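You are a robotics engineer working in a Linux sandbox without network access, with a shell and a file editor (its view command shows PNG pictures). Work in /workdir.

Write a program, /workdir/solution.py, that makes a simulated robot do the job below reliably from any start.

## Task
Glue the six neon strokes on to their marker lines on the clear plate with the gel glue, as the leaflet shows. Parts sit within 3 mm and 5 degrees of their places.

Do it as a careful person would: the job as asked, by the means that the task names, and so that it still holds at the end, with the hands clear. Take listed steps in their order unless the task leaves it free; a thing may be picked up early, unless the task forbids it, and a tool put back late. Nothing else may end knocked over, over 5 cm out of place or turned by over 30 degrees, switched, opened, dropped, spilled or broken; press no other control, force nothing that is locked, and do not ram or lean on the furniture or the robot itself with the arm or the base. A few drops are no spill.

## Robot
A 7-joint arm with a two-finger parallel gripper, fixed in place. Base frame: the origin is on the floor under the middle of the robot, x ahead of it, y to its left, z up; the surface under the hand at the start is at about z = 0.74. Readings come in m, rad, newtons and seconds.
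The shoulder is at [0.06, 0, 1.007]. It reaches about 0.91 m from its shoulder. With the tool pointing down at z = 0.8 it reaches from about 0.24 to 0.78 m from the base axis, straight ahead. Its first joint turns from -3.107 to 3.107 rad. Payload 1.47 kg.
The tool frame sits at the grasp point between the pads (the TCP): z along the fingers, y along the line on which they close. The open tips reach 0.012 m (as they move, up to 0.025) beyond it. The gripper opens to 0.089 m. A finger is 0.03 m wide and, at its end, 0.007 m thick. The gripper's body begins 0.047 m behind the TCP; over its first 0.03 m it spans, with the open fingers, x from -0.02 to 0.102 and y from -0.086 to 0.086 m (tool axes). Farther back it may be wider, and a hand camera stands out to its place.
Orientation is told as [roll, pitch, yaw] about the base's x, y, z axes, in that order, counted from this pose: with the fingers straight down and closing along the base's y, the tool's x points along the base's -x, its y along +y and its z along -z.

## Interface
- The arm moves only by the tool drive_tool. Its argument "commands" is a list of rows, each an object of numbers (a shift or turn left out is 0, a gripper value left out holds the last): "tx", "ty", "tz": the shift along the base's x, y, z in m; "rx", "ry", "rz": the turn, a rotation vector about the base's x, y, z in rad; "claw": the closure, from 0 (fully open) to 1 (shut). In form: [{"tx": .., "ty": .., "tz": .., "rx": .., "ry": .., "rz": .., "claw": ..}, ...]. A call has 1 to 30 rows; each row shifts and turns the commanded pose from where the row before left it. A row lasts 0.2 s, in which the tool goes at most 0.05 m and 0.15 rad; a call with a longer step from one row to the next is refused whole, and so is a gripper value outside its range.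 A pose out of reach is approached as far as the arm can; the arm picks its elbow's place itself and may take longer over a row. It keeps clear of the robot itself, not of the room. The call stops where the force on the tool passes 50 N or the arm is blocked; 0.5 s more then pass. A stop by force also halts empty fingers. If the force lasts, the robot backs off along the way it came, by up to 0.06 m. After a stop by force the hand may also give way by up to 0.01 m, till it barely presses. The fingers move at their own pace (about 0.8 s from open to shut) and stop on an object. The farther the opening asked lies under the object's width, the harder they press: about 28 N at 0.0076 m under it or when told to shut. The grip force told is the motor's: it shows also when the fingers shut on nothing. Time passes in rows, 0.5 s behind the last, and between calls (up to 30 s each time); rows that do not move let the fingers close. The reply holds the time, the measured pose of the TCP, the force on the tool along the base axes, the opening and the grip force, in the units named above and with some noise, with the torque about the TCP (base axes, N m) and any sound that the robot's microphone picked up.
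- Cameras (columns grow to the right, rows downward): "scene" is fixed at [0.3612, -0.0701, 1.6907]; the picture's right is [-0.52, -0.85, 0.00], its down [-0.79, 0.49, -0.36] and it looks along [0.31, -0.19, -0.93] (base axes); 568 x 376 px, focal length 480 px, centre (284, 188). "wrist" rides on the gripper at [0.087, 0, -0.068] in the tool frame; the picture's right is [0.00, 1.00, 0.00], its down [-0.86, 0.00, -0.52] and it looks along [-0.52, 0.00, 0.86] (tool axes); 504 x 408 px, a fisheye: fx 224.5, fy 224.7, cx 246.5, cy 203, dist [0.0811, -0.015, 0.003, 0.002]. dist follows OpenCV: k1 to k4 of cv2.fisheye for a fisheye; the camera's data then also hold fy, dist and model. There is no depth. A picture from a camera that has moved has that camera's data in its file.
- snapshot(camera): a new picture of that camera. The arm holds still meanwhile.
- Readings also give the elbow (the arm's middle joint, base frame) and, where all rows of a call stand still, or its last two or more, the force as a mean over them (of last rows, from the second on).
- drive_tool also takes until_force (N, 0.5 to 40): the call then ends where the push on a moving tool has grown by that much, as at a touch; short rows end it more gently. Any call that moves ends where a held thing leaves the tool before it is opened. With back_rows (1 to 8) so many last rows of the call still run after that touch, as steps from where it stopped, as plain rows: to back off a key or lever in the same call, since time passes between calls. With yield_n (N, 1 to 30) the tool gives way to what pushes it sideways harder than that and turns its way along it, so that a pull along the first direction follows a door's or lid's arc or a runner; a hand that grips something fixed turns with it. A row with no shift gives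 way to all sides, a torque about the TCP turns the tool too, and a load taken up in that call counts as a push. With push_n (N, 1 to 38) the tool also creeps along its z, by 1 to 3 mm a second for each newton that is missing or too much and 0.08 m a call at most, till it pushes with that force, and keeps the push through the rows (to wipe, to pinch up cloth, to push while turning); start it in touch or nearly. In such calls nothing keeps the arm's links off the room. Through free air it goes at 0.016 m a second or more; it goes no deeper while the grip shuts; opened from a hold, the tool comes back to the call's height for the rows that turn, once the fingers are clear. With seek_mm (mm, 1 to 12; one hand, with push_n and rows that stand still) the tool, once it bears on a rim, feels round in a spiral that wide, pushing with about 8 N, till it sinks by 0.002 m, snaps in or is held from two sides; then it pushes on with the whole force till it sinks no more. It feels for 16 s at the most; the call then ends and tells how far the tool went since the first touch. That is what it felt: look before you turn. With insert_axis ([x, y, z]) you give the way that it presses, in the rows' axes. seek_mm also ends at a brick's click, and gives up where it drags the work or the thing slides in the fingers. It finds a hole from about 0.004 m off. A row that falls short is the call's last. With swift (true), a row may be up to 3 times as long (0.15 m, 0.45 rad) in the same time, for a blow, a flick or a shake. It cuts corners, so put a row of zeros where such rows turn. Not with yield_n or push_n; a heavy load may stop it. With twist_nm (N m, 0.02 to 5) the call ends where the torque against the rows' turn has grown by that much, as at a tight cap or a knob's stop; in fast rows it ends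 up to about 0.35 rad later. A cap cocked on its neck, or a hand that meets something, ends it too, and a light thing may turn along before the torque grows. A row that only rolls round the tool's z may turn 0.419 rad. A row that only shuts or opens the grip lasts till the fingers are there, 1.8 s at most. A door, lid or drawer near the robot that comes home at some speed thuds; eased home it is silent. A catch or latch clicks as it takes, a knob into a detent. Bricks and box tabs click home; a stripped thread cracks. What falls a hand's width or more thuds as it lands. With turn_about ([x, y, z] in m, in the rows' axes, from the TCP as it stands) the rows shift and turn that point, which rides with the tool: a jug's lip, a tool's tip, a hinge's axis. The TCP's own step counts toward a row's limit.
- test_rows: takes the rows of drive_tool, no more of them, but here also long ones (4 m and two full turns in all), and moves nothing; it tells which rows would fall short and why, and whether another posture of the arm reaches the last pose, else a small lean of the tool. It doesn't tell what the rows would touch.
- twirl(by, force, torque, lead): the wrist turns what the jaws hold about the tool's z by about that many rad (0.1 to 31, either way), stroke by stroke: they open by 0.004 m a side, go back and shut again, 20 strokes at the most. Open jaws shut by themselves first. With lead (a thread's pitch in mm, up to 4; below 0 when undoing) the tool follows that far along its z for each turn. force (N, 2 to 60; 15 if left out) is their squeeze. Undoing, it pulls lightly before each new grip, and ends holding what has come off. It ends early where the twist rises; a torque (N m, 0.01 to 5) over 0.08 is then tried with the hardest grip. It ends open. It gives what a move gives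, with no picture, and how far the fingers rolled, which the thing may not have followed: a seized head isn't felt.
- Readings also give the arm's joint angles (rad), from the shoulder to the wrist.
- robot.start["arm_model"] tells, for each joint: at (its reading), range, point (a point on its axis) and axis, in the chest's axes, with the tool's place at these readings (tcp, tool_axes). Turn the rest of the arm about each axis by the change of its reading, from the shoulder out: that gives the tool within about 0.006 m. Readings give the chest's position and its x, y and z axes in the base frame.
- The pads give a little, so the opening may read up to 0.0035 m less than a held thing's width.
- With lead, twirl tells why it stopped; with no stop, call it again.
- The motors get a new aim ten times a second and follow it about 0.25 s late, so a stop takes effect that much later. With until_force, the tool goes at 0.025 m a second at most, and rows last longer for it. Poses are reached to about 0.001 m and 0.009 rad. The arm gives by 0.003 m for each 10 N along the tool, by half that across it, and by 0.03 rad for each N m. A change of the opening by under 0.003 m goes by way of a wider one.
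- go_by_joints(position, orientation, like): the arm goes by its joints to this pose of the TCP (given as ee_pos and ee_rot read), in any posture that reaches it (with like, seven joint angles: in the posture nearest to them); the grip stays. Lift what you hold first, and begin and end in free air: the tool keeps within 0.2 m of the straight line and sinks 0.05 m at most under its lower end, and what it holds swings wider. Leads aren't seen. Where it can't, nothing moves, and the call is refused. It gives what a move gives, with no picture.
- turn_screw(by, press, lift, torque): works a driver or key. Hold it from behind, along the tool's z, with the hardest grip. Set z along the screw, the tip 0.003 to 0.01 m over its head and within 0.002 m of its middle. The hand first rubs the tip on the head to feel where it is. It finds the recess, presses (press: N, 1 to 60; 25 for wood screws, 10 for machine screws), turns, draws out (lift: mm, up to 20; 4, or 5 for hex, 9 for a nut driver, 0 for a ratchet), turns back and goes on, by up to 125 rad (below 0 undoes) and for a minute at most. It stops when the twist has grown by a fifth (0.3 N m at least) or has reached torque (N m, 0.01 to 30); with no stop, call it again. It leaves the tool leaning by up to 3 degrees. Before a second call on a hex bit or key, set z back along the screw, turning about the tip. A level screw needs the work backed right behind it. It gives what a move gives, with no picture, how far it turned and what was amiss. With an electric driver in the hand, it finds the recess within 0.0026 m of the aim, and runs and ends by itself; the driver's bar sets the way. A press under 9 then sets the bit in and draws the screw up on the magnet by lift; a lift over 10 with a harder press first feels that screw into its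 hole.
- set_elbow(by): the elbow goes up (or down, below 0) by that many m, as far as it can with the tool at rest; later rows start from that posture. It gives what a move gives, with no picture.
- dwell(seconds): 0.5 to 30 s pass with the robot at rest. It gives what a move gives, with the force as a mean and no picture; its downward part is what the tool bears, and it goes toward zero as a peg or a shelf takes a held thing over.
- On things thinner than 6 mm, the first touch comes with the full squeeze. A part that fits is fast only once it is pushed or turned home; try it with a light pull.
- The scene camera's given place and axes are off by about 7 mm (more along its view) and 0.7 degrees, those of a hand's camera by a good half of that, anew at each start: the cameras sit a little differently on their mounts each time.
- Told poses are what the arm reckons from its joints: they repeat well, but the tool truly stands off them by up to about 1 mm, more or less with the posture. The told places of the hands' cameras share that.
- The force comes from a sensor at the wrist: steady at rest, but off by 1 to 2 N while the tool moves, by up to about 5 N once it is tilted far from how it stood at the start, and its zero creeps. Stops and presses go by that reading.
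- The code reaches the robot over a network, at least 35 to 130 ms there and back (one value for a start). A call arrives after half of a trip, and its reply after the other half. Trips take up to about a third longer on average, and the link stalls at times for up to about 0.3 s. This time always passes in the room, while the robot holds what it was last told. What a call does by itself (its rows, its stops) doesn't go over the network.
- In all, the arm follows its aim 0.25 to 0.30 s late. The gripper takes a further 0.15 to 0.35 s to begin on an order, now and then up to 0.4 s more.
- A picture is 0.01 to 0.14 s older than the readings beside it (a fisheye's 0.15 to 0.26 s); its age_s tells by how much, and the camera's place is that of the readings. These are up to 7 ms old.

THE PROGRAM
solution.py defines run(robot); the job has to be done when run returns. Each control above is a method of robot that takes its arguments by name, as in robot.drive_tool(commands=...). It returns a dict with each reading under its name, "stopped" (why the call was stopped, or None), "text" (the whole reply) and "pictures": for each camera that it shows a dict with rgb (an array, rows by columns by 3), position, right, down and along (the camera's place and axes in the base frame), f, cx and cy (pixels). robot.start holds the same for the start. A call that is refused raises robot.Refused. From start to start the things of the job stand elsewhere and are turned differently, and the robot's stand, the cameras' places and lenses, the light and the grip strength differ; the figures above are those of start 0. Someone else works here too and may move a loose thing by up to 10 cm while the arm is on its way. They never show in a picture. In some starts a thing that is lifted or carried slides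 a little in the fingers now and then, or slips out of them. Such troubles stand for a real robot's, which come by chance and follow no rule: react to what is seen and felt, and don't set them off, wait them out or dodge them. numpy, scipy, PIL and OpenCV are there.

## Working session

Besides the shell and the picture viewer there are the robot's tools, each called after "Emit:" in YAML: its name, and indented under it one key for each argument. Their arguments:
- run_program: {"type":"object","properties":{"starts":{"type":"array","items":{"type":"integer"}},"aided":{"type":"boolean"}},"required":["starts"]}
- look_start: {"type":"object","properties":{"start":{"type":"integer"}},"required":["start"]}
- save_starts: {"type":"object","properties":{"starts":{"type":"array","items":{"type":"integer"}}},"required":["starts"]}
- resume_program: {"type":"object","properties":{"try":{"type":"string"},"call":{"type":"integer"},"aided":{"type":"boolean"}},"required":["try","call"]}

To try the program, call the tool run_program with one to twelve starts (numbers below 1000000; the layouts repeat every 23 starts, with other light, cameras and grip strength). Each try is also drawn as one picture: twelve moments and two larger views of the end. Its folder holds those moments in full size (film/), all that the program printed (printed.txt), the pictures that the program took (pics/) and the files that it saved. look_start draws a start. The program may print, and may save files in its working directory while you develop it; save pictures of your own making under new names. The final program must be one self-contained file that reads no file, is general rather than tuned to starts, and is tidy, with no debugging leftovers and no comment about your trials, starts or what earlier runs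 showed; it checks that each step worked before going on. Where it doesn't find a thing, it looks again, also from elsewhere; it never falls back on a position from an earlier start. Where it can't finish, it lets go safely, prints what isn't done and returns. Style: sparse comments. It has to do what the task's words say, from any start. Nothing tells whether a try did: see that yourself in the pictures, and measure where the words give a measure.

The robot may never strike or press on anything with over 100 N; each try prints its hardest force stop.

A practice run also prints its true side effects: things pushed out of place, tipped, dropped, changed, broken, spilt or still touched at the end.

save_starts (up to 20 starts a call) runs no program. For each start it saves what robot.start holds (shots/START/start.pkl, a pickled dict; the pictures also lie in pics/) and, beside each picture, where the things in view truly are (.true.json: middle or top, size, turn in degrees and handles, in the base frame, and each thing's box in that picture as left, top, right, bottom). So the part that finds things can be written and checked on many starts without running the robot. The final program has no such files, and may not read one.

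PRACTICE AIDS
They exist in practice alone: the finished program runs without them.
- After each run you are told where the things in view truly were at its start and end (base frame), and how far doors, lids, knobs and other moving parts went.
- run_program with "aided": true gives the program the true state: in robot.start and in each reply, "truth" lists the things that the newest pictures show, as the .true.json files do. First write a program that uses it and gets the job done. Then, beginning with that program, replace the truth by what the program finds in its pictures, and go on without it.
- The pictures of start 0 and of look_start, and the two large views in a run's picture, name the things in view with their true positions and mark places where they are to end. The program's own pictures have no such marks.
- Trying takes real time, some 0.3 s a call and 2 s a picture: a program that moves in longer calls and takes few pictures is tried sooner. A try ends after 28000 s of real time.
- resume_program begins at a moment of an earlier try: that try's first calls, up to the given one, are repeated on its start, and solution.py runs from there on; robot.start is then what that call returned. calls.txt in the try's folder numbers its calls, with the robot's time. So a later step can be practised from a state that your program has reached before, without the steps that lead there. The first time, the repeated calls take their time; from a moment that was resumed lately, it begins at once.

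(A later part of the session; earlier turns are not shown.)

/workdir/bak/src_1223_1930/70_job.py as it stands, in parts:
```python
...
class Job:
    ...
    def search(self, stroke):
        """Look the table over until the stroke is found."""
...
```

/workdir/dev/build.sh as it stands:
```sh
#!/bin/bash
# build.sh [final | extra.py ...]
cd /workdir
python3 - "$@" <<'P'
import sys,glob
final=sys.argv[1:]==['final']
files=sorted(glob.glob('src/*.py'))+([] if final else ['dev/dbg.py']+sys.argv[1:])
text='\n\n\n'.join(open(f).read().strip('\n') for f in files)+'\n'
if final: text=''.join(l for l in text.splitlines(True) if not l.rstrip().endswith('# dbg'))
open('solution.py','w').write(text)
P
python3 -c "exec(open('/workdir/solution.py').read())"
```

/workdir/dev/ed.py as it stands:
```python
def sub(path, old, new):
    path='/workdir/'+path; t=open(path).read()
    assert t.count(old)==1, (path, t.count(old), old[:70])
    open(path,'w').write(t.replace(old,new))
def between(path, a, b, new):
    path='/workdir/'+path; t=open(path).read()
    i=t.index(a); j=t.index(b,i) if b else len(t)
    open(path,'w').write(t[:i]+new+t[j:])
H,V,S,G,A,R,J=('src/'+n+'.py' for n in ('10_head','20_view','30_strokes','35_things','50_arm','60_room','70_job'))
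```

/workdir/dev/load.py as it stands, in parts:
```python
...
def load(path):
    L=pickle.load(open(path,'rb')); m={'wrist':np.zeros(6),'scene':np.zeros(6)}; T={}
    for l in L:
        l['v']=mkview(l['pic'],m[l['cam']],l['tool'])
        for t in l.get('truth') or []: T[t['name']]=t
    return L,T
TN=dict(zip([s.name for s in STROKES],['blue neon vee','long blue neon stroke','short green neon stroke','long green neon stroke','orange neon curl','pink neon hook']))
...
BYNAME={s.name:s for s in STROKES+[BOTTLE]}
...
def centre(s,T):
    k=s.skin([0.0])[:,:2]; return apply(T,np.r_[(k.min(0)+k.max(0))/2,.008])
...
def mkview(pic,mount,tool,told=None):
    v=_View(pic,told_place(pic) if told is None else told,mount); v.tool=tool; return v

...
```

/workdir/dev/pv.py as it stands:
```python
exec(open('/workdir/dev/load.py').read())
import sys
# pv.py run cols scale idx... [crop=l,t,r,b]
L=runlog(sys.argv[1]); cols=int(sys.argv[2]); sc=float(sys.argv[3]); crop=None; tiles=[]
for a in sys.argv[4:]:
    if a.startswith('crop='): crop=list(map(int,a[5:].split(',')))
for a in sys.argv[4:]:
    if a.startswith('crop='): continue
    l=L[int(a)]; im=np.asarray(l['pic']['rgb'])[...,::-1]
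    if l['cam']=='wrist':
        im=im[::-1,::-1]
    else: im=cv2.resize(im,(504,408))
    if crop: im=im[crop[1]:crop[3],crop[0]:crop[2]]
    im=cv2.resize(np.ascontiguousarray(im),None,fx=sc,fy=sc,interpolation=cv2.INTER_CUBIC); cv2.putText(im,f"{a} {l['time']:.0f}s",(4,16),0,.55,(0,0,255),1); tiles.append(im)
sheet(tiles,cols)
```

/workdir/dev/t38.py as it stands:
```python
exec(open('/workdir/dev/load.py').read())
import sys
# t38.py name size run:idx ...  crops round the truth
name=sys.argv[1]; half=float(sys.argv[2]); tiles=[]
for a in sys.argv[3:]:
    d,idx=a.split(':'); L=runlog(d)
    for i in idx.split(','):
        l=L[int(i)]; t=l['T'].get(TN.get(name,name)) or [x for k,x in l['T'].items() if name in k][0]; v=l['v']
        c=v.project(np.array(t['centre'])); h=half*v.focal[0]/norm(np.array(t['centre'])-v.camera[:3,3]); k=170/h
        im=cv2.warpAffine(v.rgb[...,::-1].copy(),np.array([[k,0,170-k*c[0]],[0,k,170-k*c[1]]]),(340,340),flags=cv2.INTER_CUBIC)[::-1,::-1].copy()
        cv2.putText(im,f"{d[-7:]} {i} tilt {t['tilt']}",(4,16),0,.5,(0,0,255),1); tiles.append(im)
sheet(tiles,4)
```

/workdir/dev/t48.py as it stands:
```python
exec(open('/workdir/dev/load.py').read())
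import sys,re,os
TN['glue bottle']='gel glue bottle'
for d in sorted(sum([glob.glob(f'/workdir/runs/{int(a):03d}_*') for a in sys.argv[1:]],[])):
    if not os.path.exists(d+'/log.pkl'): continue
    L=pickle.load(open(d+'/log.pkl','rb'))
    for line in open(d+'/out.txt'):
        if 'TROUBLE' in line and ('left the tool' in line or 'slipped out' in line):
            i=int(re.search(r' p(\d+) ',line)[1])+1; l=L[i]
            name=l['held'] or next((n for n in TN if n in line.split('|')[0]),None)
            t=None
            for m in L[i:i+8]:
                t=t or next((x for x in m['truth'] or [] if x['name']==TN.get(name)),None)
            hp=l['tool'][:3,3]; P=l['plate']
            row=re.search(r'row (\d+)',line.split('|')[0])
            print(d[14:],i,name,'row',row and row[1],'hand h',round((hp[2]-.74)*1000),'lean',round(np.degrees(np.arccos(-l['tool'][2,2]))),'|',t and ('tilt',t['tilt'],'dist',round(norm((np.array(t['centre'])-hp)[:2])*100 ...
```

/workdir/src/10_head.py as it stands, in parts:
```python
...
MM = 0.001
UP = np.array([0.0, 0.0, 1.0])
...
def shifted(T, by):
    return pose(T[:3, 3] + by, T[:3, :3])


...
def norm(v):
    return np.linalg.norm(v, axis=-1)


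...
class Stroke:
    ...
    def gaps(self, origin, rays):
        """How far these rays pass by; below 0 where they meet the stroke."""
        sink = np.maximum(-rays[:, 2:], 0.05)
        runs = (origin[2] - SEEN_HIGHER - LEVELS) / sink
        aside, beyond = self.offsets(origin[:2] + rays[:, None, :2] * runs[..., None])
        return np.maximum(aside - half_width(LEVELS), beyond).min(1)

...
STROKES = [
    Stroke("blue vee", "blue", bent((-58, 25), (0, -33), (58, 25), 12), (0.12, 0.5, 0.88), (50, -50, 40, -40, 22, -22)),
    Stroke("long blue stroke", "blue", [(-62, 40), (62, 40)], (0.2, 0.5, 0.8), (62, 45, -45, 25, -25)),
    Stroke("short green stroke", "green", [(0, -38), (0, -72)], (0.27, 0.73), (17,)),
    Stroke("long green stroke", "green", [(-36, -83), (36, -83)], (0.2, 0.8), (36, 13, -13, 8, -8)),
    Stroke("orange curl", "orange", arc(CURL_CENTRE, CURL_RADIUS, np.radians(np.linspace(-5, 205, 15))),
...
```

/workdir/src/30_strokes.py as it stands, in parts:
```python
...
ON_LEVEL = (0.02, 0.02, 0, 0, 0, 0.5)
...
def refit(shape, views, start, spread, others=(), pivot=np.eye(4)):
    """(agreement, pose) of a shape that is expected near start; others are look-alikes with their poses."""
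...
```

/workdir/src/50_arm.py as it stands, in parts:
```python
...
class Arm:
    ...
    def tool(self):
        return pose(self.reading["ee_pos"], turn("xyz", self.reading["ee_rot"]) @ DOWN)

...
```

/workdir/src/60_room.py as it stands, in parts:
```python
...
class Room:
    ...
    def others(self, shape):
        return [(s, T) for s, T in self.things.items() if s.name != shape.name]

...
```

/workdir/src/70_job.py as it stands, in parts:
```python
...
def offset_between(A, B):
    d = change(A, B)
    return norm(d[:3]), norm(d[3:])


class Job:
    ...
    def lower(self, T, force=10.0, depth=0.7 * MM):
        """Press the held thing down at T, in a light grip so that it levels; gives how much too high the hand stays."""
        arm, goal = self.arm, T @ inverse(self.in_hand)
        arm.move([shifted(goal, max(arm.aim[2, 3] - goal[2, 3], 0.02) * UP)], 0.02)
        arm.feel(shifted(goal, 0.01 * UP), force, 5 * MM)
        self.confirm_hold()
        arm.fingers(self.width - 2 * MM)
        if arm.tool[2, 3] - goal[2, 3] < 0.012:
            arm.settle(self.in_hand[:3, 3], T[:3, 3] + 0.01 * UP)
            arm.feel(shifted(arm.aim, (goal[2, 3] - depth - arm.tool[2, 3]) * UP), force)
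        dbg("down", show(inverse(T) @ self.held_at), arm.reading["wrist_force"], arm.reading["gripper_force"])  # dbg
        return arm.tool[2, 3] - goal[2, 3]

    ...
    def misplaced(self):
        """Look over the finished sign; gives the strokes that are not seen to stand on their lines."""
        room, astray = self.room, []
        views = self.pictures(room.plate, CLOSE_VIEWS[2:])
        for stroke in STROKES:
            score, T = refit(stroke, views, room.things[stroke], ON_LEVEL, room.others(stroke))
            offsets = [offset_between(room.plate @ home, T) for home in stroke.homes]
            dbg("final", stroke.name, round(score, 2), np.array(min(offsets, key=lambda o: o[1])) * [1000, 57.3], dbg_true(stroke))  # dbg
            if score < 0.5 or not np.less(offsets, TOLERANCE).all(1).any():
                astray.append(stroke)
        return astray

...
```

```bash
cd /workdir; grep -E "SEEN|RECOVER|READY|TROUBLE|ERROR|turning|seen|down|took" runs/036_start13/out.txt | sed -E 's/ +/ /g' | cut -d' ' -f3- | cut -c1-100 | head -24
```

```text
p9 turning 0.008 tilts [180. 88. 34. 57.] fall 0.0
p10 took [ 0.1 0.3 0.2 -0.1 0.3 -0. ] [-0.5, -0.1, -0.5]
p11 down [-1.8 -3. 0.4 0.1 -0.2 -0.2] [0.0, 0.2, 0.8] 4.5
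p15 seen Tumbled err [ 1.3 -0. 1.3] tilt 90 / 90
p15 SEEN 5 90
p15 RECOVER 5
p15 turning 0.016 tilts [90. 34. 0. 56.] fall 0.0045
p16 took [ 0.4 0.6 -0. 0.2 0.2 -0.1] [0.1, 0.0, 0.0]
p17 down [ 0.1 0.3 0.5 -0.1 -0.3 -0.4] [-0.3, -0.4, -0.5] 4.8
p21 seen Stroke err [ 0.5 -0.9 0.6] 0 tilt 0
p22 READY 5 0
```

```bash
cd /workdir; grep -B7 -A3 "701.7" runs/034_start6/out.txt | cut -c1-200; python3 dev/t38.py "long green" 0.055 034_start2:64,65,66 034_start7:64,65,66 034_start6:80,82
```

```text
 684.8 p80 over pink hook 0.99 [0.  0.1 0.4] err [-0.2  0.1 -0.1] 1 tilt 0 cost 0.0
 690.2 p80 took [ 0.3 -0.5 -1.1  0.2  0.1 -0.3] [-0.3, 0.1, 0.1]
 691.3 p80 route 0 0 18
 696.8 p81 plate 9 [-0.2  1.1 -0. ]
 696.8 p81 carry pink hook 0 0.008 err [-0.4  0.1  0. ] 0 tilt 0
 696.8 p81 glue age 38.1
 700.5 p81 down [-0.6 -0.1 12.1 -0.1  0.1  0. ] [0.0, 0.0, 0.0] 4.8
 701.7 p81 TROUBLE the pink hook met something above the plate | 92] elbow: [0.2601, -0.0611, 1.2191] joints allow a turn about the tool's z of: [5.411, -1.571] chest position: [0.0001, 0.0002, 1.0071
 703.5 p83 route 0 0.05 15
 712.1 p84 down [-0.1 -0.5 12.1 -0.1  0.1  0. ] [0.0, 0.1, 0.1] 4.2
 718.2 p85 over pink hook 0.95 [-0.7 -0.5  0. ] err [-0.9  0.4 -0.1] 0 tilt 0 cost 0.0
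```

View /tmp/a.png

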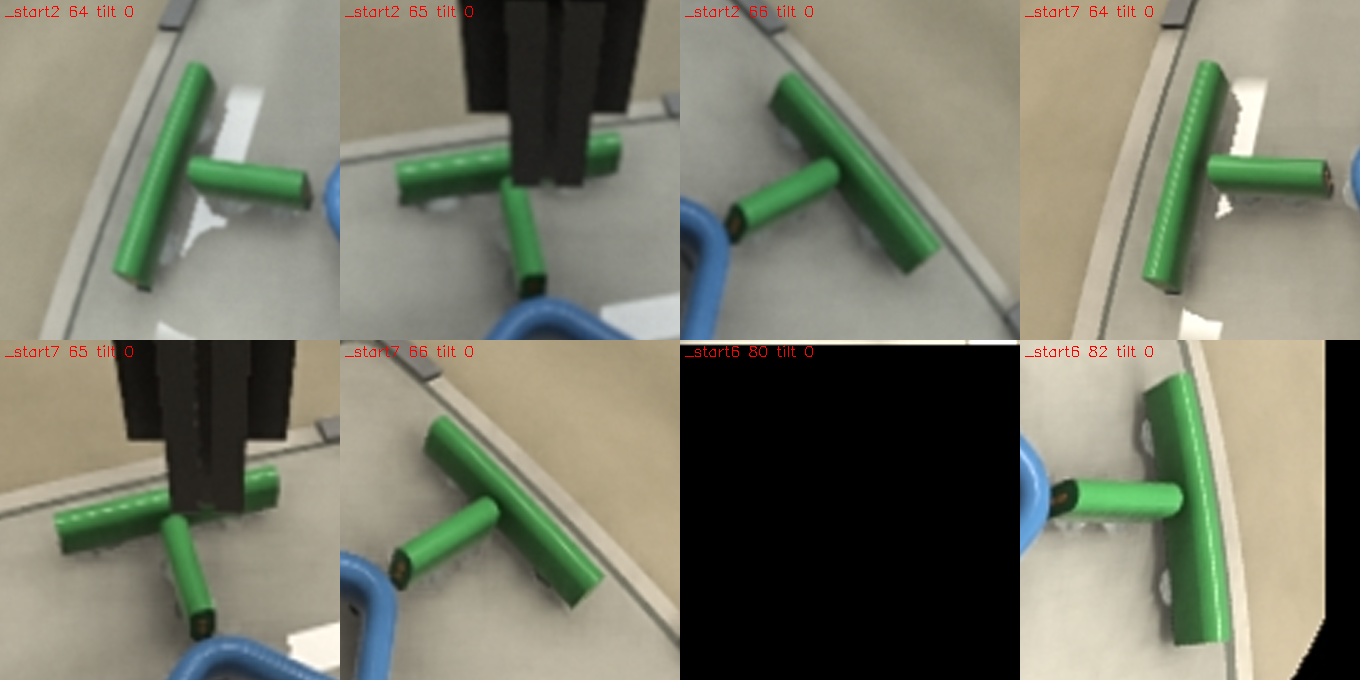

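```bash
cd /workdir; cat > /tmp/e.py <<'E'
exec(open('/workdir/dev/ed.py').read())
sub(J,"if arm.tool[2, 3] - goal[2, 3] < 0.012:","if arm.tool[2, 3] - goal[2, 3] < 0.014:")
sub(J,'''        for stroke in STROKES:
            score, T = refit(stroke, views, room.things[stroke], ON_LEVEL, room.others(stroke))
            offsets = [offset_between(room.plate @ home, T) for home in stroke.homes]
''','''        seen = {s: refit(s, views, room.things[s], ON_LEVEL, room.others(s)) for s in STROKES}
        play = np.median([(T - room.things[s])[:3, 3] for s, (_, T) in seen.items()], axis=0)
        plate = shifted(room.plate, play.clip(-1.5 * MM, 1.5 * MM))
        for stroke, (score, T) in seen.items():
            offsets = [offset_between(plate @ home, T) for home in stroke.homes]
''')
E
python3 /tmp/e.py; cat dev/t51.py; python3 dev/t51.py 30 31 32 34
```

```text
exec(open('/workdir/dev/load.py').read())
import sys,re,os,time
rows={}
for d in sorted(sum([glob.glob(f'/workdir/runs/{int(a):03d}_*') for a in sys.argv[1:]],[])):
    if not os.path.exists(d+'/log.pkl'): continue
    L=runlog(d[14:]); lines=open(d+'/out.txt').read().split('\n')
    for k,line in enumerate(lines):
        if ' off TRUE' in line:
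            i=int(re.search(r' p(\d+) ',line)[1]); c=L[i-1]; h=L[i-2]
            if not c['held'] or c['held'] not in TN: continue
            s=BYNAME[c['held']]; n=TN[s.name]
            if n not in c['T'] or n not in h['T'] or L[i]['T'][n]['tilt']>2: continue
            def loc(l,e):
                x=-l['tool'][:3,0]*[1,1,0]; x/=norm(x); return np.array([e@x,e@np.cross(UP,x)])*1000
            ov=[x for x in lines[:k] if ' over ' in x][-1]; e0=np.array(re.search(r'err \[(.*?)\]',ov)[1].split(),float)/1000
            e1=centre(s,c['tool']@c['in_hand'])-c['T'][n]['centre']
            p=L[i]['T'].get('marked clear plate'); P=L[i]['plate']
            ep=P[:3,3]-p['centre']
            e2=np.array(re.search(r'TRUE \[(.*?)\]',line)[1].split(),float)/1000
            dn=np.array(re.search(r'\[(.*?)\]',[x for x in lines[:k] if ' down ' in x][-1])[1].split(),float)
            rows.setdefault(s.name,[]).append((d[14:],np.r_[-loc(h,e0),-loc(c,e1),loc(c,ep),loc(c,e2),np.degrees(np.arccos(-c['tool'][2,2]))]))
print('true-believed: hover(x,y) carry(x,y) | plate believed-true | final | lean')
for k,r in rows.items():
    a=np.array([x[1] for x in r]); print(k,len(r),'\n mean',a.mean(0).round(1),'\n sd  ',a.std(0).round(1))
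    for d,x in r:
        if norm(x[6:8])>1.9: print('   ',d,x.round(1))
true-believed: hover(x,y) carry(x,y) | plate believed-true | final | lean
blue vee 15 
 mean [-0.3  0.1 -0.3 -0.  -0.  -0.  -0.3  0.1  0.8] 
 sd   [0.8 0.7 0.8 0.4 0.6 0.7 0.9 0.5 2.2]
    032_start16 [-0.6 -1.2 -1.3 -0.6 -1.1  1.9 -2.8  1.4  0.3]
long blue stroke 16 
 mean [ 0.6  0.3  0.4  0.2  0.1 -0.2  0.6 -0.1  0.2] 
 sd   [0.4 0.6 0.8 0.4 0.5 0.6 0.8 0.6 0.1]
    030_start8 [ 0.7 -0.8 -0.1 -0.3  0.9  0.8  2.   1.   0.2]
    032_start3 [ 1.6 -0.1  1.7  0.3  0.2 -0.4  2.  -0.   0. ]
short green stroke 14 
 mean [0.3 0.  0.2 0.2 0.2 0.  0.4 0.2 0.2] 
 sd   [0.4 0.7 0.4 0.4 0.6 0.4 0.6 0.7 0.1]
long green stroke 14 
 mean [ 0.4 -0.3  0.6 -0.1  0.3  0.1  1.1  0.1  2.7] 
 sd   [0.6 0.5 0.6 0.6 0.5 0.8 1.  0.6 6.7]
    030_start16 [ 1.7 -0.5  2.   0.7 -0.3 -1.   2.  -0.   0.2]
    030_start17 [-0.1  0.5  0.8  1.1  0.6 -0.3  2.   0.  25.6]
    030_start3 [-0.4 -0.7  1.3 -0.4  1.6  0.9  3.   1.   0.3]
    032_start14 [ 0.5 -0.3  1.1 -0.8  0.6  1.   2.  -0.   0.2]
orange curl 9 
 mean [-0.3  0.2 -0.4 -0.   0.2 -0.3 -0.1 -0.1  1.2] 
 sd   [0.8 0.7 0.7 0.4 0.5 0.4 0.7 0.6 2.7]
pink hook 10 
 mean [ 0.1  0.1  0.2 -0.1 -0.4 -0.3 -0.1 -0.3  1.9] 
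 sd   [0.5 0.5 0.5 0.5 1.5 0.6 1.2 0.7 3.4]
    030_start3 [-0.  -0.2  0.1  0.1 -4.7 -0.3 -2.7 -1.6  8.7]
```

```bash
cd /workdir; cat > dev/t63.py <<'E'
exec(open('/workdir/dev/load.py').read())
import sys,re,os
dbg=lambda *a:None
if not os.path.exists('/tmp/hov.pkl'):
    out=[]
    for d in sorted(sum([glob.glob(f'/workdir/runs/{int(a):03d}_*') for a in (28,29,30,31,32,34)],[])):
        if not os.path.exists(d+'/log.pkl'): continue
        L=pickle.load(open(d+'/log.pkl','rb')); seen=set()
        for line in open(d+'/out.txt'):
            m=re.search(r' p(\d+) over (.*?) (\d\.\d+) .*tilt 0 cost',line)
            if m and m[2] in TN and float(m[3])>.8 and m[2] not in seen:
                l=L[int(m[1])]; t=[t for t in l['truth'] if t['name']==TN[m[2]]]; seen.add(m[2])
                if t and 'told' in l and abs(t[0]['centre'][2]-.748)<.001: out.append((d,m[2],{k:l[k] for k in('pic','mount','tool','told','strokes')},t[0]))
    pickle.dump(out,open('/tmp/hov.pkl','wb'))
rows={}
for d,name,l,t in pickle.load(open('/tmp/hov.pkl','rb')):
    s=BYNAME[name]; v=mkview(l['pic'],l['mount'],l['tool'],l['told']); T0=l['strokes'][name]
    T=refit(s,[v],T0,ON_LEVEL,[(BYNAME[k],T) for k,T in l['strokes'].items() if k!=name])[1]
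    x=-l['tool'][:3,0]*[1,1,0]; x/=norm(x); loc=lambda e:np.array([e@x,e@np.cross(UP,x)])*1000
    rows.setdefault(name,[]).append(np.r_[loc(t['centre']-centre(s,T)),loc(t['centre']-centre(s,T0))])
for k,r in rows.items(): print(k.ljust(20),len(r),np.mean(r,0).round(2),np.std(r,0).round(2))
E
python3 dev/t63.py; sed -i 's/return np.maximum(aside - half_width(LEVELS), beyond).min(1)/return np.maximum(aside - half_width(LEVELS), beyond + SEEN_SHORTER).min(1)/; s/^SEEN_HIGHER = .*/SEEN_HIGHER, SEEN_SHORTER = 0.8 * MM, 0.5 * MM  # edges are lost in shadow and blur/' src/10_head.py; python3 dev/t63.py
```

```text
long blue stroke     20 [0.41 0.13 0.24 0.1 ] [0.39 0.55 0.75 0.76]
long green stroke    17 [ 0.19  0.06  0.8  -0.05] [0.63 0.49 2.39 0.83]
short green stroke   22 [0.33 0.11 0.   0.24] [0.57 0.58 1.33 0.48]
blue vee             17 [-0.71  0.24  0.4   0.39] [0.6  0.46 0.73 0.92]
orange curl          15 [-0.48  0.12  0.31  0.17] [0.64 0.41 0.89 0.82]
pink hook            10 [ 0.07 -0.11  0.46 -0.03] [0.72 0.55 0.43 0.49]
long blue stroke     20 [0.17 0.13 0.24 0.1 ] [0.44 0.55 0.75 0.76]
long green stroke    17 [-0.07  0.06  0.8  -0.05] [0.64 0.49 2.39 0.83]
short green stroke   22 [-0.13  0.12  0.    0.24] [0.55 0.58 1.33 0.48]
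blue vee             17 [-0.71  0.24  0.4   0.39] [0.59 0.45 0.73 0.92]
orange curl          15 [-0.46  0.08  0.31  0.17] [0.68 0.4  0.89 0.82]
pink hook            10 [ 0.14 -0.08  0.46 -0.03] [0.69 0.58 0.43 0.49]
```

```bash
cd /workdir; dev/build.sh
```

```text
(no output)
```

Emit:
run_program:
  starts: [100,101,102,103,104,105,106,107,108,109,110,111]
  aided: true

```text
start 100: the program ran to its end; ended at 923 s after 618 calls; force stops 0; side effects: none; picture: runs/037_start100/film.png
truly, at the start (base frame, m): blue neon vee middle [0.623, 0.117, 0.748], turned 107.0 degrees; long blue neon stroke middle [0.507, 0.149, 0.748], turned 120.0 degrees; short green neon stroke middle [0.696, 0.02, 0.748], turned 118.0 degrees; long green neon stroke middle [0.61, -0.318, 0.748], turned 130.0 degrees; orange neon curl middle [0.775, 0.124, 0.748], turned 85.0 degrees; pink neon hook middle [0.526, -0.319, 0.748], turned -35.0 degrees; marked clear plate middle [0.62, -0.13, 0.745], turned -90.0 degrees; new module middle [0.57, 0.325, 0.749], turned -84.0 degrees; scrap tray middle [0.695, 0.285, 0.752], turned -90.0 degrees
truly, at the end (base frame, m): blue neon vee middle [0.619, -0.128, 0.755], turned -90.0 degrees; long blue neon stroke middle [0.661, -0.13, 0.755], turned 90.0 degrees; short green neon stroke middle [0.565, -0.13, 0.756], turned 90.0 degrees; long green neon stroke middle [0.537, -0.13, 0.755], turned 90.0 degrees; orange neon curl middle [0.68, -0.071, 0.755], turned -91.0 degrees; pink neon hook middle [0.688, -0.166, 0.755], turned -90.0 degrees; marked clear plate middle [0.621, -0.129, 0.745], turned -90.0 degrees; gel glue bottle middle [0.736, -0.326, 0.8], turned 164.0 degrees
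the arm did not get there (stopped in row 12: the held thing left the tool; the commanded pose is now the measured one); trying again
the arm did not get there (stopped in row 13: the held thing left the tool; the commanded pose is now the measured one); trying again
the arm did not get there (stopped in row 2: the held thing left the tool; the commanded pose is now the measured one); trying again

start 101: the program ran to its end; ended at 643 s after 414 calls; force stops 0; side effects: none; picture: runs/037_start101/film.png
truly, at the start (base frame, m): blue neon vee middle [0.563, 0.334, 0.748], turned 89.0 degrees; long blue neon stroke middle [0.399, 0.377, 0.748], turned 7.0 degrees; short green neon stroke middle [0.724, -0.066, 0.748], turned 67.0 degrees; long green neon stroke middle [0.599, -0.184, 0.748], turned 43.0 degrees; orange neon curl middle [0.38, 0.223, 0.748], turned 33.0 degrees; pink neon hook middle [0.428, -0.171, 0.748], turned -81.0 degrees; gel glue bottle middle [0.685, -0.125, 0.8], turned -90.0 degrees; marked clear plate middle [0.57, 0.07, 0.745], turned -90.0 degrees
truly, at the end (base frame, m): blue neon vee middle [0.568, 0.07, 0.755], turned -90.0 degrees; long blue neon stroke middle [0.611, 0.069, 0.755], turned -90.0 degrees; short green neon stroke middle [0.515, 0.07, 0.755], turned 90.0 degrees; long green neon stroke middle [0.487, 0.069, 0.756], turned 90.0 degrees; orange neon curl middle [0.63, 0.127, 0.755], turned -91.0 degrees; pink neon hook middle [0.638, 0.034, 0.755], turned -90.0 degrees; marked clear plate middle [0.57, 0.07, 0.745], turned -90.0 degrees; gel glue bottle middle [0.686, -0.125, 0.8], turned -91.0 degrees; cocktail sign leaflet middle [0.869, 0.07, 0.873], turned -90.0 degrees

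start 102: the program ran to its end; ended at 591 s after 387 calls; force stops 0; side effects: none; picture: runs/037_start102/film.png
truly, at the start (base frame, m): blue neon vee middle [0.494, 0.079, 0.748], turned 55.0 degrees; long blue neon stroke middle [0.392, -0.088, 0.748], turned -56.0 degrees; short green neon stroke middle [0.391, -0.333, 0.748], turned -38.0 degrees; long green neon stroke middle [0.533, -0.513, 0.748], turned -11.0 degrees; orange neon curl middle [0.64, 0.051, 0.748], turned -131.0 degrees; pink neon hook middle [0.581, -0.388, 0.748], turned 47.0 degrees; new module middle [0.52, 0.275, 0.749], turned -84.0 degrees; scrap tray middle [0.645, 0.235, 0.752], turned -90.0 degrees; arrow sign board middle [0.57, 0.465, 0.763], turned -90.0 degrees
truly, at the end (base frame, m): blue neon vee middle [0.567, -0.18, 0.755], turned -90.0 degrees; long blue neon stroke middle [0.61, -0.179, 0.755], turned -90.0 degrees; short green neon stroke middle [0.515, -0.18, 0.755], turned -90.0 degrees; long green neon stroke middle [0.487, -0.18, 0.755], turned 90.0 degrees; orange neon curl middle [0.63, -0.122, 0.755], turned -90.0 degrees; pink neon hook middle [0.638, -0.216, 0.755], turned -90.0 degrees; marked clear plate middle [0.57, -0.179, 0.745], turned -90.0 degrees; gel glue bottle middle [0.685, -0.374, 0.8], turned -91.0 degrees; cocktail sign leaflet middle [0.825, -0.191, 0.873], turned -87.0 degrees

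start 103: the program ran to its end; ended at 1173 s after 860 calls; force stops 0; side effects: none; picture: runs/037_start103/film.png
truly, at the start (base frame, m): blue neon vee middle [0.623, 0.076, 0.748], turned 177.0 degrees; long blue neon stroke middle [0.391, -0.084, 0.748], turned 133.0 degrees; short green neon stroke middle [0.565, -0.36, 0.748], turned 75.0 degrees; long green neon stroke middle [0.462, -0.282, 0.748], turned 33.0 degrees; orange neon curl middle [0.751, 0.152, 0.748], turned 84.0 degrees; pink neon hook middle [0.654, -0.275, 0.748], turned -178.0 degrees; gel glue bottle middle [0.735, -0.325, 0.8], turned -90.0 degrees
truly, at the end (base frame, m): blue neon vee middle [0.618, -0.129, 0.756], turned -90.0 degrees; long blue neon stroke middle [0.661, -0.13, 0.755], turned 90.0 degrees; short green neon stroke middle [0.565, -0.129, 0.755], turned 90.0 degrees; long green neon stroke middle [0.537, -0.129, 0.755], turned 90.0 degrees; orange neon curl middle [0.751, 0.152, 0.748], turned 84.0 degrees; pink neon hook middle [0.654, -0.275, 0.748], turned -178.0 degrees; marked clear plate middle [0.62, -0.13, 0.745], turned -90.0 degrees; green neon reel middle [0.895, -0.575, 0.758], turned -84.0 degrees; cocktail sign leaflet middle [0.873, -0.212, 0.873], turned -89.0 degrees
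the arm did not get there (stopped in row 9: the held thing left the tool; the commanded pose is now the measured one); trying again
the arm did not get there (stopped in row 13: the held thing left the tool; the commanded pose is now the measured one); trying again
the arm did not get there (stopped in row 13: the held thing left the tool; the commanded pose is now the measured one); trying again
the glue bottle slipped out of the fingers; trying again
the glue bottle is not to be seen; trying again
the glue bottle is not to be seen; trying again
the glue bottle is not to be seen; trying again
the glue bottle is not to be seen; trying again
the glue bottle is not to be seen; trying again
stopped: the glue bottle is not to be seen
not done: the orange curl is not glued on its line
not done: the pink hook is not glued on its line
not done: the glue bottle is not back in its holder

start 104: the program ran to its end; ended at 916 s after 634 calls; force stops 0; side effects: none; picture: runs/037_start104/film.png
truly, at the start (base frame, m): blue neon vee middle [0.683, 0.136, 0.748], turned 75.0 degrees; long blue neon stroke middle [0.461, -0.125, 0.748], turned -56.0 degrees; short green neon stroke middle [0.463, -0.198, 0.748], turned -91.0 degrees; long green neon stroke middle [0.682, -0.431, 0.748], turned -176.0 degrees; orange neon curl middle [0.497, 0.078, 0.748], turned 51.0 degrees; pink neon hook middle [0.591, -0.409, 0.748], turned -142.0 degrees; marked clear plate middle [0.67, -0.13, 0.745], turned -90.0 degrees
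truly, at the end (base frame, m): blue neon vee middle [0.669, -0.13, 0.756], turned -90.0 degrees; long blue neon stroke middle [0.711, -0.13, 0.756], turned -90.0 degrees; short green neon stroke middle [0.616, -0.131, 0.755], turned -90.0 degrees; long green neon stroke middle [0.586, -0.131, 0.755], turned -89.0 degrees; orange neon curl middle [0.731, -0.072, 0.755], turned -91.0 degrees; pink neon hook middle [0.722, -0.271, 0.756], turned -69.0 degrees; marked clear plate middle [0.671, -0.13, 0.745], turned -90.0 degrees; gel glue bottle middle [0.786, -0.325, 0.8], turned -68.0 degrees
the arm did not get there (stopped in row 16: the held thing left the tool; the commanded pose is now the measured one); trying again
the arm did not get there (stopped in row 12: the held thing left the tool; the commanded pose is now the measured one); trying again
the arm did not get there (stopped in row 16: the held thing left the tool; the commanded pose is now the measured one); trying again
the pink hook lies where the hand cannot take it; trying again
the pink hook lies where the hand cannot take it; trying again
the pink hook lies where the hand cannot take it; trying again
the pink hook lies where the hand cannot take it; trying again
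the pink hook lies where the hand cannot take it; trying again
the pink hook lies where the hand cannot take it; trying again
stopped: the pink hook lies where the hand cannot take it
not done: the pink hook is not glued on its line

start 105: the program ran to its end; ended at 894 s after 572 calls; force stops 0; side effects: none; picture: runs/037_start105/film.png
truly, at the start (base frame, m): blue neon vee middle [0.502, 0.131, 0.748], turned -166.0 degrees; long blue neon stroke middle [0.334, -0.067, 0.748], turned 22.0 degrees; short green neon stroke middle [0.727, -0.283, 0.748], turned -148.0 degrees; long green neon stroke middle [0.499, -0.398, 0.748], turned 27.0 degrees; orange neon curl middle [0.59, -0.015, 0.748], turned -38.0 degrees; pink neon hook middle [0.371, -0.22, 0.748], turned -85.0 degrees; marked clear plate middle [0.57, -0.18, 0.745], turned -90.0 degrees; new module middle [0.52, 0.275, 0.749], turned -84.0 degrees
truly, at the end (base frame, m): blue neon vee middle [0.569, -0.18, 0.755], turned -90.0 degrees; long blue neon stroke middle [0.61, -0.18, 0.756], turned 90.0 degrees; short green neon stroke middle [0.516, -0.18, 0.755], turned -90.0 degrees; long green neon stroke middle [0.488, -0.181, 0.756], turned 90.0 degrees; orange neon curl middle [0.63, -0.123, 0.756], turned -91.0 degrees; pink neon hook middle [0.639, -0.218, 0.755], turned -90.0 degrees; marked clear plate middle [0.571, -0.18, 0.745], turned -90.0 degrees; gel glue bottle middle [0.685, -0.375, 0.8], turned -130.0 degrees; cocktail sign leaflet middle [0.869, -0.18, 0.873], turned -90.0 degrees
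the arm did not get there (stopped in row 5: the held thing left the tool; the commanded pose is now the measured one); trying again
the arm did not get there (stopped in row 26: the held thing left the tool; the commanded pose is now the measured one); trying again

start 106: the program ran to its end; ended at 910 s after 581 calls; force stops 0; side effects: none; picture: runs/037_start106/film.png
truly, at the start (base frame, m): blue neon vee middle [0.407, 0.291, 0.748], turned 88.0 degrees; long blue neon stroke middle [0.398, 0.041, 0.748], turned 82.0 degrees; short green neon stroke middle [0.707, -0.201, 0.748], turned -97.0 degrees; long green neon stroke middle [0.365, -0.069, 0.748], turned -159.0 degrees; orange neon curl middle [0.626, 0.303, 0.748], turned -160.0 degrees; pink neon hook middle [0.473, -0.101, 0.748], turned -157.0 degrees; gel glue bottle middle [0.685, -0.125, 0.8], turned -90.0 degrees
truly, at the end (base frame, m): blue neon vee middle [0.568, 0.07, 0.755], turned -90.0 degrees; long blue neon stroke middle [0.61, 0.071, 0.755], turned 90.0 degrees; short green neon stroke middle [0.514, 0.07, 0.756], turned 90.0 degrees; long green neon stroke middle [0.487, 0.069, 0.755], turned -90.0 degrees; orange neon curl middle [0.63, 0.128, 0.756], turned -91.0 degrees; pink neon hook middle [0.638, 0.034, 0.755], turned -90.0 degrees; marked clear plate middle [0.569, 0.071, 0.745], turned -90.0 degrees; gel glue bottle middle [0.685, -0.124, 0.8], turned -39.0 degrees; cocktail sign leaflet middle [0.839, 0.055, 0.873], turned -95.0 degrees
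the arm did not get there (stopped in row 2: the held thing left the tool; the commanded pose is now the measured one); trying again
the arm did not get there (stopped in row 15: the held thing left the tool; the commanded pose is now the measured one); trying again

start 107: the program ran to its end; ended at 613 s after 383 calls; force stops 0; side effects: none; picture: runs/037_start107/film.png
truly, at the start (base frame, m): blue neon vee middle [0.58, 0.011, 0.748], turned -151.0 degrees; long blue neon stroke middle [0.472, -0.031, 0.748], turned 89.0 degrees; short green neon stroke middle [0.387, -0.46, 0.748], turned 60.0 degrees; long green neon stroke middle [0.424, -0.327, 0.748], turned -54.0 degrees; orange neon curl middle [0.71, -0.057, 0.748], turned -55.0 degrees; pink neon hook middle [0.589, -0.487, 0.748], turned 115.0 degrees; new module middle [0.52, 0.225, 0.749], turned -84.0 degrees; marked clear plate middle [0.57, -0.23, 0.745], turned -90.0 degrees; scrap tray middle [0.645, 0.185, 0.752], turned -90.0 degrees
truly, at the end (base frame, m): blue neon vee middle [0.568, -0.229, 0.755], turned -90.0 degrees; long blue neon stroke middle [0.609, -0.229, 0.755], turned 90.0 degrees; short green neon stroke middle [0.514, -0.23, 0.755], turned 90.0 degrees; long green neon stroke middle [0.487, -0.23, 0.755], turned -90.0 degrees; orange neon curl middle [0.628, -0.171, 0.755], turned -91.0 degrees; pink neon hook middle [0.638, -0.268, 0.755], turned -90.0 degrees; marked clear plate middle [0.57, -0.229, 0.745], turned -90.0 degrees; gel glue bottle middle [0.686, -0.425, 0.8], turned -97.0 degrees; cocktail sign leaflet middle [0.867, -0.238, 0.873], turned -89.0 degrees

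start 108: the program ran to its end; ended at 651 s after 414 calls; force stops 0; side effects: none; picture: runs/037_start108/film.png
truly, at the start (base frame, m): blue neon vee middle [0.736, 0.151, 0.748], turned -158.0 degrees; long blue neon stroke middle [0.454, 0.142, 0.748], turned -1.0 degrees; short green neon stroke middle [0.439, -0.168, 0.748], turned -162.0 degrees; long green neon stroke middle [0.411, 0.006, 0.748], turned 150.0 degrees; orange neon curl middle [0.778, 0.044, 0.748], turned 73.0 degrees; pink neon hook middle [0.634, -0.392, 0.748], turned -124.0 degrees; marked clear plate middle [0.62, -0.08, 0.745], turned -90.0 degrees; new module middle [0.57, 0.375, 0.749], turned -84.0 degrees
truly, at the end (base frame, m): blue neon vee middle [0.618, -0.08, 0.755], turned -90.0 degrees; long blue neon stroke middle [0.661, -0.079, 0.755], turned -90.0 degrees; short green neon stroke middle [0.566, -0.08, 0.756], turned -90.0 degrees; long green neon stroke middle [0.537, -0.08, 0.756], turned 90.0 degrees; orange neon curl middle [0.681, -0.022, 0.755], turned -90.0 degrees; pink neon hook middle [0.688, -0.117, 0.755], turned -90.0 degrees; marked clear plate middle [0.621, -0.08, 0.745], turned -90.0 degrees; gel glue bottle middle [0.735, -0.276, 0.8], turned -89.0 degrees; cocktail sign leaflet middle [0.919, -0.08, 0.873], turned -90.0 degrees

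start 109: the program ran to its end; ended at 660 s after 432 calls; force stops 0; side effects: none; picture: runs/037_start109/film.png
truly, at the start (base frame, m): blue neon vee middle [0.531, 0.087, 0.748], turned 92.0 degrees; long blue neon stroke middle [0.398, 0.098, 0.748], turned 3.0 degrees; short green neon stroke middle [0.403, -0.115, 0.748], turned -160.0 degrees; long green neon stroke middle [0.722, -0.206, 0.748], turned -28.0 degrees; orange neon curl middle [0.726, 0.131, 0.748], turned 142.0 degrees; pink neon hook middle [0.573, -0.341, 0.748], turned 19.0 degrees; new module middle [0.52, 0.325, 0.749], turned -84.0 degrees; scrap tray middle [0.645, 0.285, 0.752], turned -90.0 degrees; arrow sign board middle [0.57, 0.515, 0.763], turned -90.0 degrees
truly, at the end (base frame, m): blue neon vee middle [0.568, -0.131, 0.756], turned -90.0 degrees; long blue neon stroke middle [0.611, -0.13, 0.755], turned -90.0 degrees; short green neon stroke middle [0.516, -0.131, 0.755], turned -90.0 degrees; long green neon stroke middle [0.488, -0.131, 0.755], turned 90.0 degrees; orange neon curl middle [0.631, -0.072, 0.755], turned -90.0 degrees; pink neon hook middle [0.638, -0.167, 0.755], turned -90.0 degrees; marked clear plate middle [0.571, -0.13, 0.745], turned -90.0 degrees; gel glue bottle middle [0.686, -0.325, 0.8], turned -90.0 degrees; cocktail sign leaflet middle [0.869, -0.13, 0.873], turned -90.0 degrees

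start 110: the program ran to its end; ended at 623 s after 395 calls; force stops 0; side effects: none; picture: runs/037_start110/film.png
truly, at the start (base frame, m): blue neon vee middle [0.65, 0.049, 0.748], turned -108.0 degrees; long blue neon stroke middle [0.469, 0.044, 0.748], turned -118.0 degrees; short green neon stroke middle [0.589, -0.379, 0.748], turned 125.0 degrees; long green neon stroke middle [0.474, -0.384, 0.748], turned -85.0 degrees; orange neon curl middle [0.755, -0.013, 0.748], turned 118.0 degrees; pink neon hook middle [0.666, -0.448, 0.748], turned 122.0 degrees; marked clear plate middle [0.62, -0.18, 0.745], turned -90.0 degrees; gel glue bottle middle [0.735, -0.375, 0.8], turned -90.0 degrees
truly, at the end (base frame, m): blue neon vee middle [0.618, -0.18, 0.755], turned -90.0 degrees; long blue neon stroke middle [0.661, -0.179, 0.755], turned -90.0 degrees; short green neon stroke middle [0.565, -0.179, 0.755], turned 90.0 degrees; long green neon stroke middle [0.536, -0.179, 0.755], turned -90.0 degrees; orange neon curl middle [0.681, -0.121, 0.755], turned -89.0 degrees; pink neon hook middle [0.689, -0.218, 0.755], turned -89.0 degrees; marked clear plate middle [0.62, -0.179, 0.745], turned -90.0 degrees; gel glue bottle middle [0.736, -0.374, 0.8], turned -92.0 degrees

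start 111: the program ran to its end; ended at 1312 s after 1003 calls; force stops 0; side effects: none; picture: runs/037_start111/film.png
truly, at the start (base frame, m): blue neon vee middle [0.596, 0.108, 0.748], turned 22.0 degrees; long blue neon stroke middle [0.311, -0.08, 0.748], turned 101.0 degrees; short green neon stroke middle [0.561, -0.32, 0.748], turned 170.0 degrees; long green neon stroke middle [0.335, -0.286, 0.748], turned -49.0 degrees; orange neon curl middle [0.754, 0.116, 0.748], turned 170.0 degrees; pink neon hook middle [0.732, -0.111, 0.748], turned -95.0 degrees; gel glue bottle middle [0.685, -0.325, 0.8], turned -90.0 degrees; marked clear plate middle [0.57, -0.13, 0.745], turned -90.0 degrees
truly, at the end (base frame, m): blue neon vee middle [0.568, -0.13, 0.755], turned -90.0 degrees; long blue neon stroke middle [0.611, -0.129, 0.755], turned 90.0 degrees; short green neon stroke middle [0.516, -0.129, 0.755], turned -90.0 degrees; orange neon curl middle [0.754, 0.116, 0.748], turned 170.0 degrees; pink neon hook middle [0.732, -0.111, 0.748], turned -95.0 degrees; marked clear plate middle [0.57, -0.129, 0.745], turned -90.0 degrees; green neon reel middle [0.845, -0.575, 0.758], turned -84.0 degrees
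the arm did not get there (stopped in row 13: the held thing left the tool; the commanded pose is now the measured one); trying again
the glue bottle slipped out of the fingers; trying again
the arm did not get there (stopped in row 10: the held thing left the tool; the commanded pose is now the measured one); trying again
the fingers did not close on the short green stroke; trying again
the arm did not get there (stopped in row 10: the held thing left the tool; the commanded pose is now the measured one); trying again
the glue bottle is not to be seen; trying again
the glue bottle is not to be seen; trying again
the glue bottle is not to be seen; trying again
the glue bottle is not to be seen; trying again
the glue bottle is not to be seen; trying again
the glue bottle is not to be seen; trying again
stopped: the glue bottle is not to be seen
not done: the long green stroke is not glued on its line
not done: the orange curl is not glued on its line
not done: the pink hook is not glued on its line
not done: the glue bottle is not back in its holder
```

```bash
cd /workdir; python3 dev/t48.py 37 | cut -c1-150; python3 - <<'E'
import cv2,glob,numpy as np
ims=[]
for s in (103,111,104):
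    f=sorted(glob.glob(f'/workdir/runs/037_start{s}/film/*'))
    print(s,[x.split('/')[-1] for x in f][-3:])
    f=[x for x in f if 'scene' in x] or f
    ims.append(cv2.resize(cv2.imread(f[-1]),(680,450)))
cv2.imwrite('/tmp/a.png',np.vstack([np.hstack(ims[:2]),np.hstack([ims[2],ims[2]*0])]))
E
```

```text
037_start100 17 blue vee row 12 hand h 62 lean 0 | ('tilt', 0, 'dist', 42, 'z', 8, 'on plate', array([-198.,    8.]))
037_start100 40 glue bottle row 13 hand h 142 lean 23 | ('tilt', 90, 'dist', 105, 'z', 20, 'on plate', array([98., 90.]))
037_start100 58 glue bottle row 2 hand h 70 lean 43 | ('tilt', 90, 'dist', 45, 'z', 13, 'on plate', array([-155.,  -21.]))
037_start103 26 long blue stroke row 9 hand h 60 lean 0 | ('tilt', 0, 'dist', 89, 'z', 8, 'on plate', array([ -34., -173.]))
037_start103 40 glue bottle row 13 hand h 141 lean 23 | ('tilt', 90, 'dist', 92, 'z', 13, 'on plate', array([-40., 138.]))
037_start103 89 glue bottle row 13 hand h 142 lean 23 | ('tilt', 90, 'dist', 45, 'z', 20, 'on plate', array([47., 67.]))
037_start103 113 glue bottle row None hand h 177 lean 23 | ('tilt', 116, 'dist', 79, 'z', 34, 'on plate', array([257.,  65.]))
037_start104 42 glue bottle row 16 hand h 170 lean 26 | ('tilt', 90, 'dist', 45, 'z', 13, 'on plate', array([134., 124.]))
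037_start104 75 glue bottle row 12 hand h 164 lean 26 | ('tilt', 98, 'dist', 197, 'z', 19, 'on plate', array([-68., 122.]))
037_start104 110 pink hook row 16 hand h 63 lean 8 | ('tilt', 118, 'dist', 63, 'z', 16, 'on plate', array([140.,  52.]))
037_start105 14 glue bottle row 5 hand h 134 lean 23 | ('tilt', 90, 'dist', 11, 'z', 20, 'on plate', array([33., -8.]))
037_start105 32 glue bottle row 26 hand h 178 lean 46 | ('tilt', 90, 'dist', 160, 'z', 13, 'on plate', array([278., -45.]))
037_start106 56 orange curl row 2 hand h 58 lean 0 | ('tilt', 0, 'dist', 2, 'z', 8, 'on plate', array([-236.,   55.]))
037_start106 70 glue bottle row 15 hand h 131 lean 23 | ('tilt', 90, 'dist', 104, 'z', 13, 'on plate', array([-134.,  133.]))
037_start111 13 glue bottle row 13 hand h 146 lean 23 | ('tilt', 90, 'dist', 15, 'z', 20, 'on plate', array([25., 69.]))
037_start111 35 glue bottle row None hand h 131 lean 23 | ('tilt', 93, 'dist', 9, 'z', 23, 'on plate', array([-54.,  12.]))
037_start111 68 glue bottle row 10 hand h 158 lean 23 | ('tilt', 90, 'dist', 32, 'z', 13, 'on plate', array([133., 125.]))
037_start111 131 glue bottle row 10 hand h 156 lean 23 | None
103 ['09_980s.png', '10_1106s.png', '11_1173s.png']
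111 ['09_1018s.png', '10_1136s.png', '11_1312s.png']
104 ['09_910s.png', '10_914s.png', '11_916s.png']
```

View /tmp/a.png

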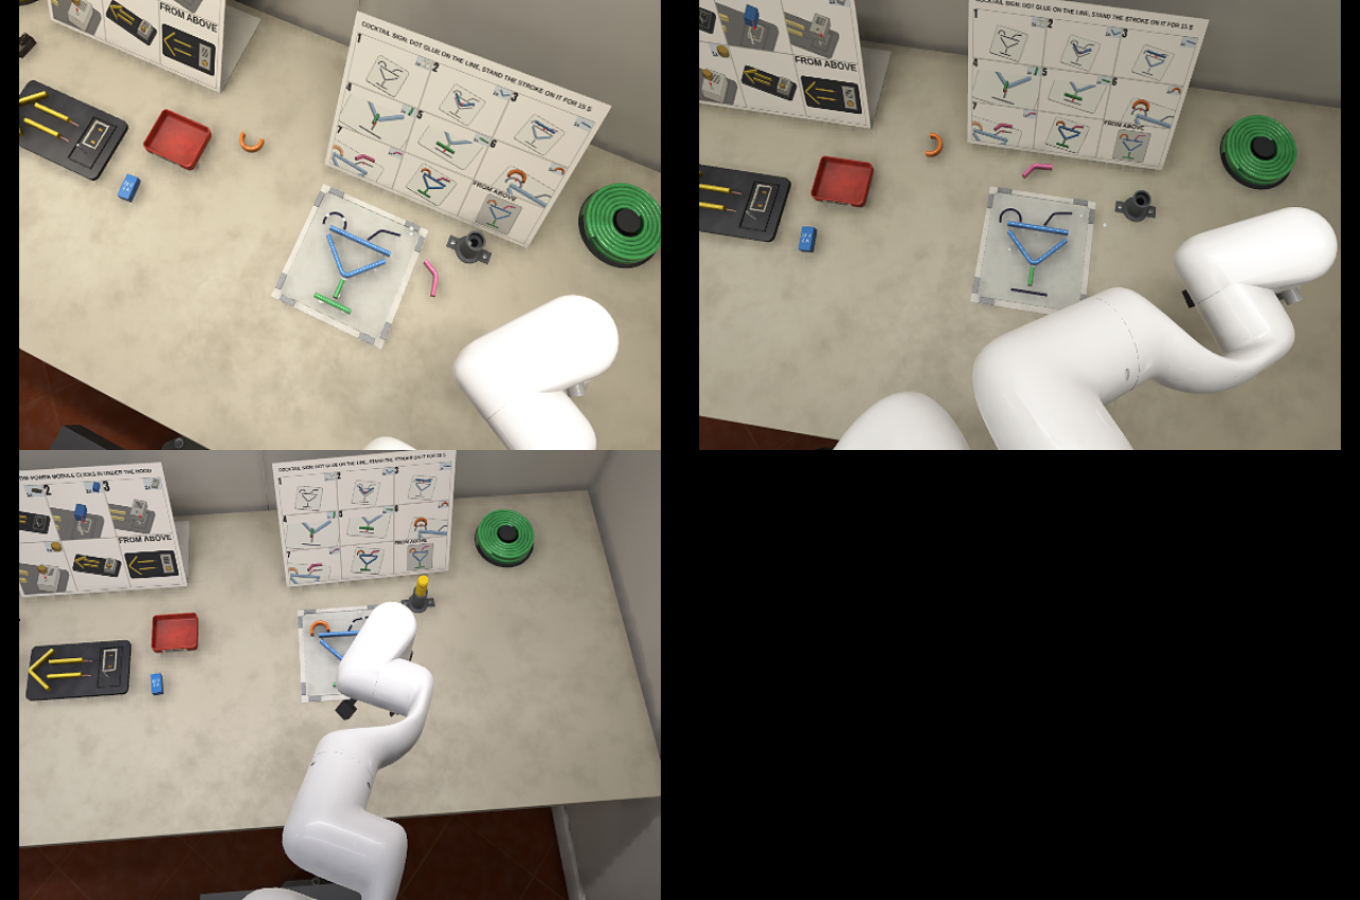

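```bash
cd /workdir; cat > dev/t64.py <<'E'
exec(open('/workdir/dev/load.py').read())
import sys
for a in sys.argv[1:]:
    d,name,i,n=a.split(':'); L=pickle.load(open(f'/workdir/runs/{d}/log.pkl','rb')); last=None
    print(d,'plate',L[int(i)]['plate'][:2,3].round(3),'hand',L[int(i)]['tool'][:3,3].round(3).tolist())
    for k,l in list(enumerate(L))[int(i):int(i)+int(n)]:
        t=[t for t in l['truth'] or [] if name in t['name']]
        if t and (t[0]['centre'],t[0]['tilt'])!=last: last=t[0]['centre'],t[0]['tilt']; print('  ',k,l['cam'],l['time'],*last,t[0]['yaw'])
E
python3 dev/t64.py 037_start103:bottle:112:40 037_start111:bottle:129:40 034_start5:bottle:30:40; grep -B6 "glue bottle slipped" runs/037_start103/out.txt | cut -c1-150; python3 dev/pv.py 037_start111 3 0.9 131 132 133 134 135 136
```

```text
037_start103 plate [ 0.62 -0.13] hand [0.684, -0.068, 0.872]
   112 wrist 810.2 [0.685, -0.069, 0.836] 0 -129.0
   113 wrist 814.5 [0.686, -0.385, 0.774] 116 180.0
   114 scene 814.5 [0.632, -0.407, 0.762] 89 -140.0
037_start111 plate [ 0.57 -0.13] hand [0.661, -0.32, 0.89]
   129 wrist 899.2 [0.685, -0.324, 0.8] 0 -54.0
   130 wrist 905.2 [0.684, -0.325, 0.885] 0 -55.0
034_start5 plate [ 0.62 -0.18] hand [0.735, -0.375, 0.921]
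   30 wrist 261.9 [0.735, -0.375, 0.885] 0 -90.0
   31 wrist 265.0 [0.503, -0.487, 0.753] 90 -129.0
   32 scene 265.0 [0.487, -0.507, 0.753] 90 51.0
 801.7 p111 plate 34 [-0.8  0.1  0. ]
 805.7 p111 dot [-0.6 -0.2  0. ] [0.0, 0.0, 0.7]
 808.8 p111 dot [ 0.6  0.1 -0.1] [0.1, -0.5, 0.5]
 810.2 p112 hold glue bottle 0.94 [-0.   0.3  0.5  0.3  0.   0. ] 0.026 old err [-0.9  1.2 -0.2] tilt 0 new err [-0.9  1.2  0.3] tilt 0
 810.2 p112 dots seen 2 of 2
 810.2 p112 route 0 0 17
 814.5 p112 TROUBLE the glue bottle slipped out of the fingers | 726] elbow: [0.2722, -0.1149, 1.182] joints allow a turn about the tool's z of: [0.34
```

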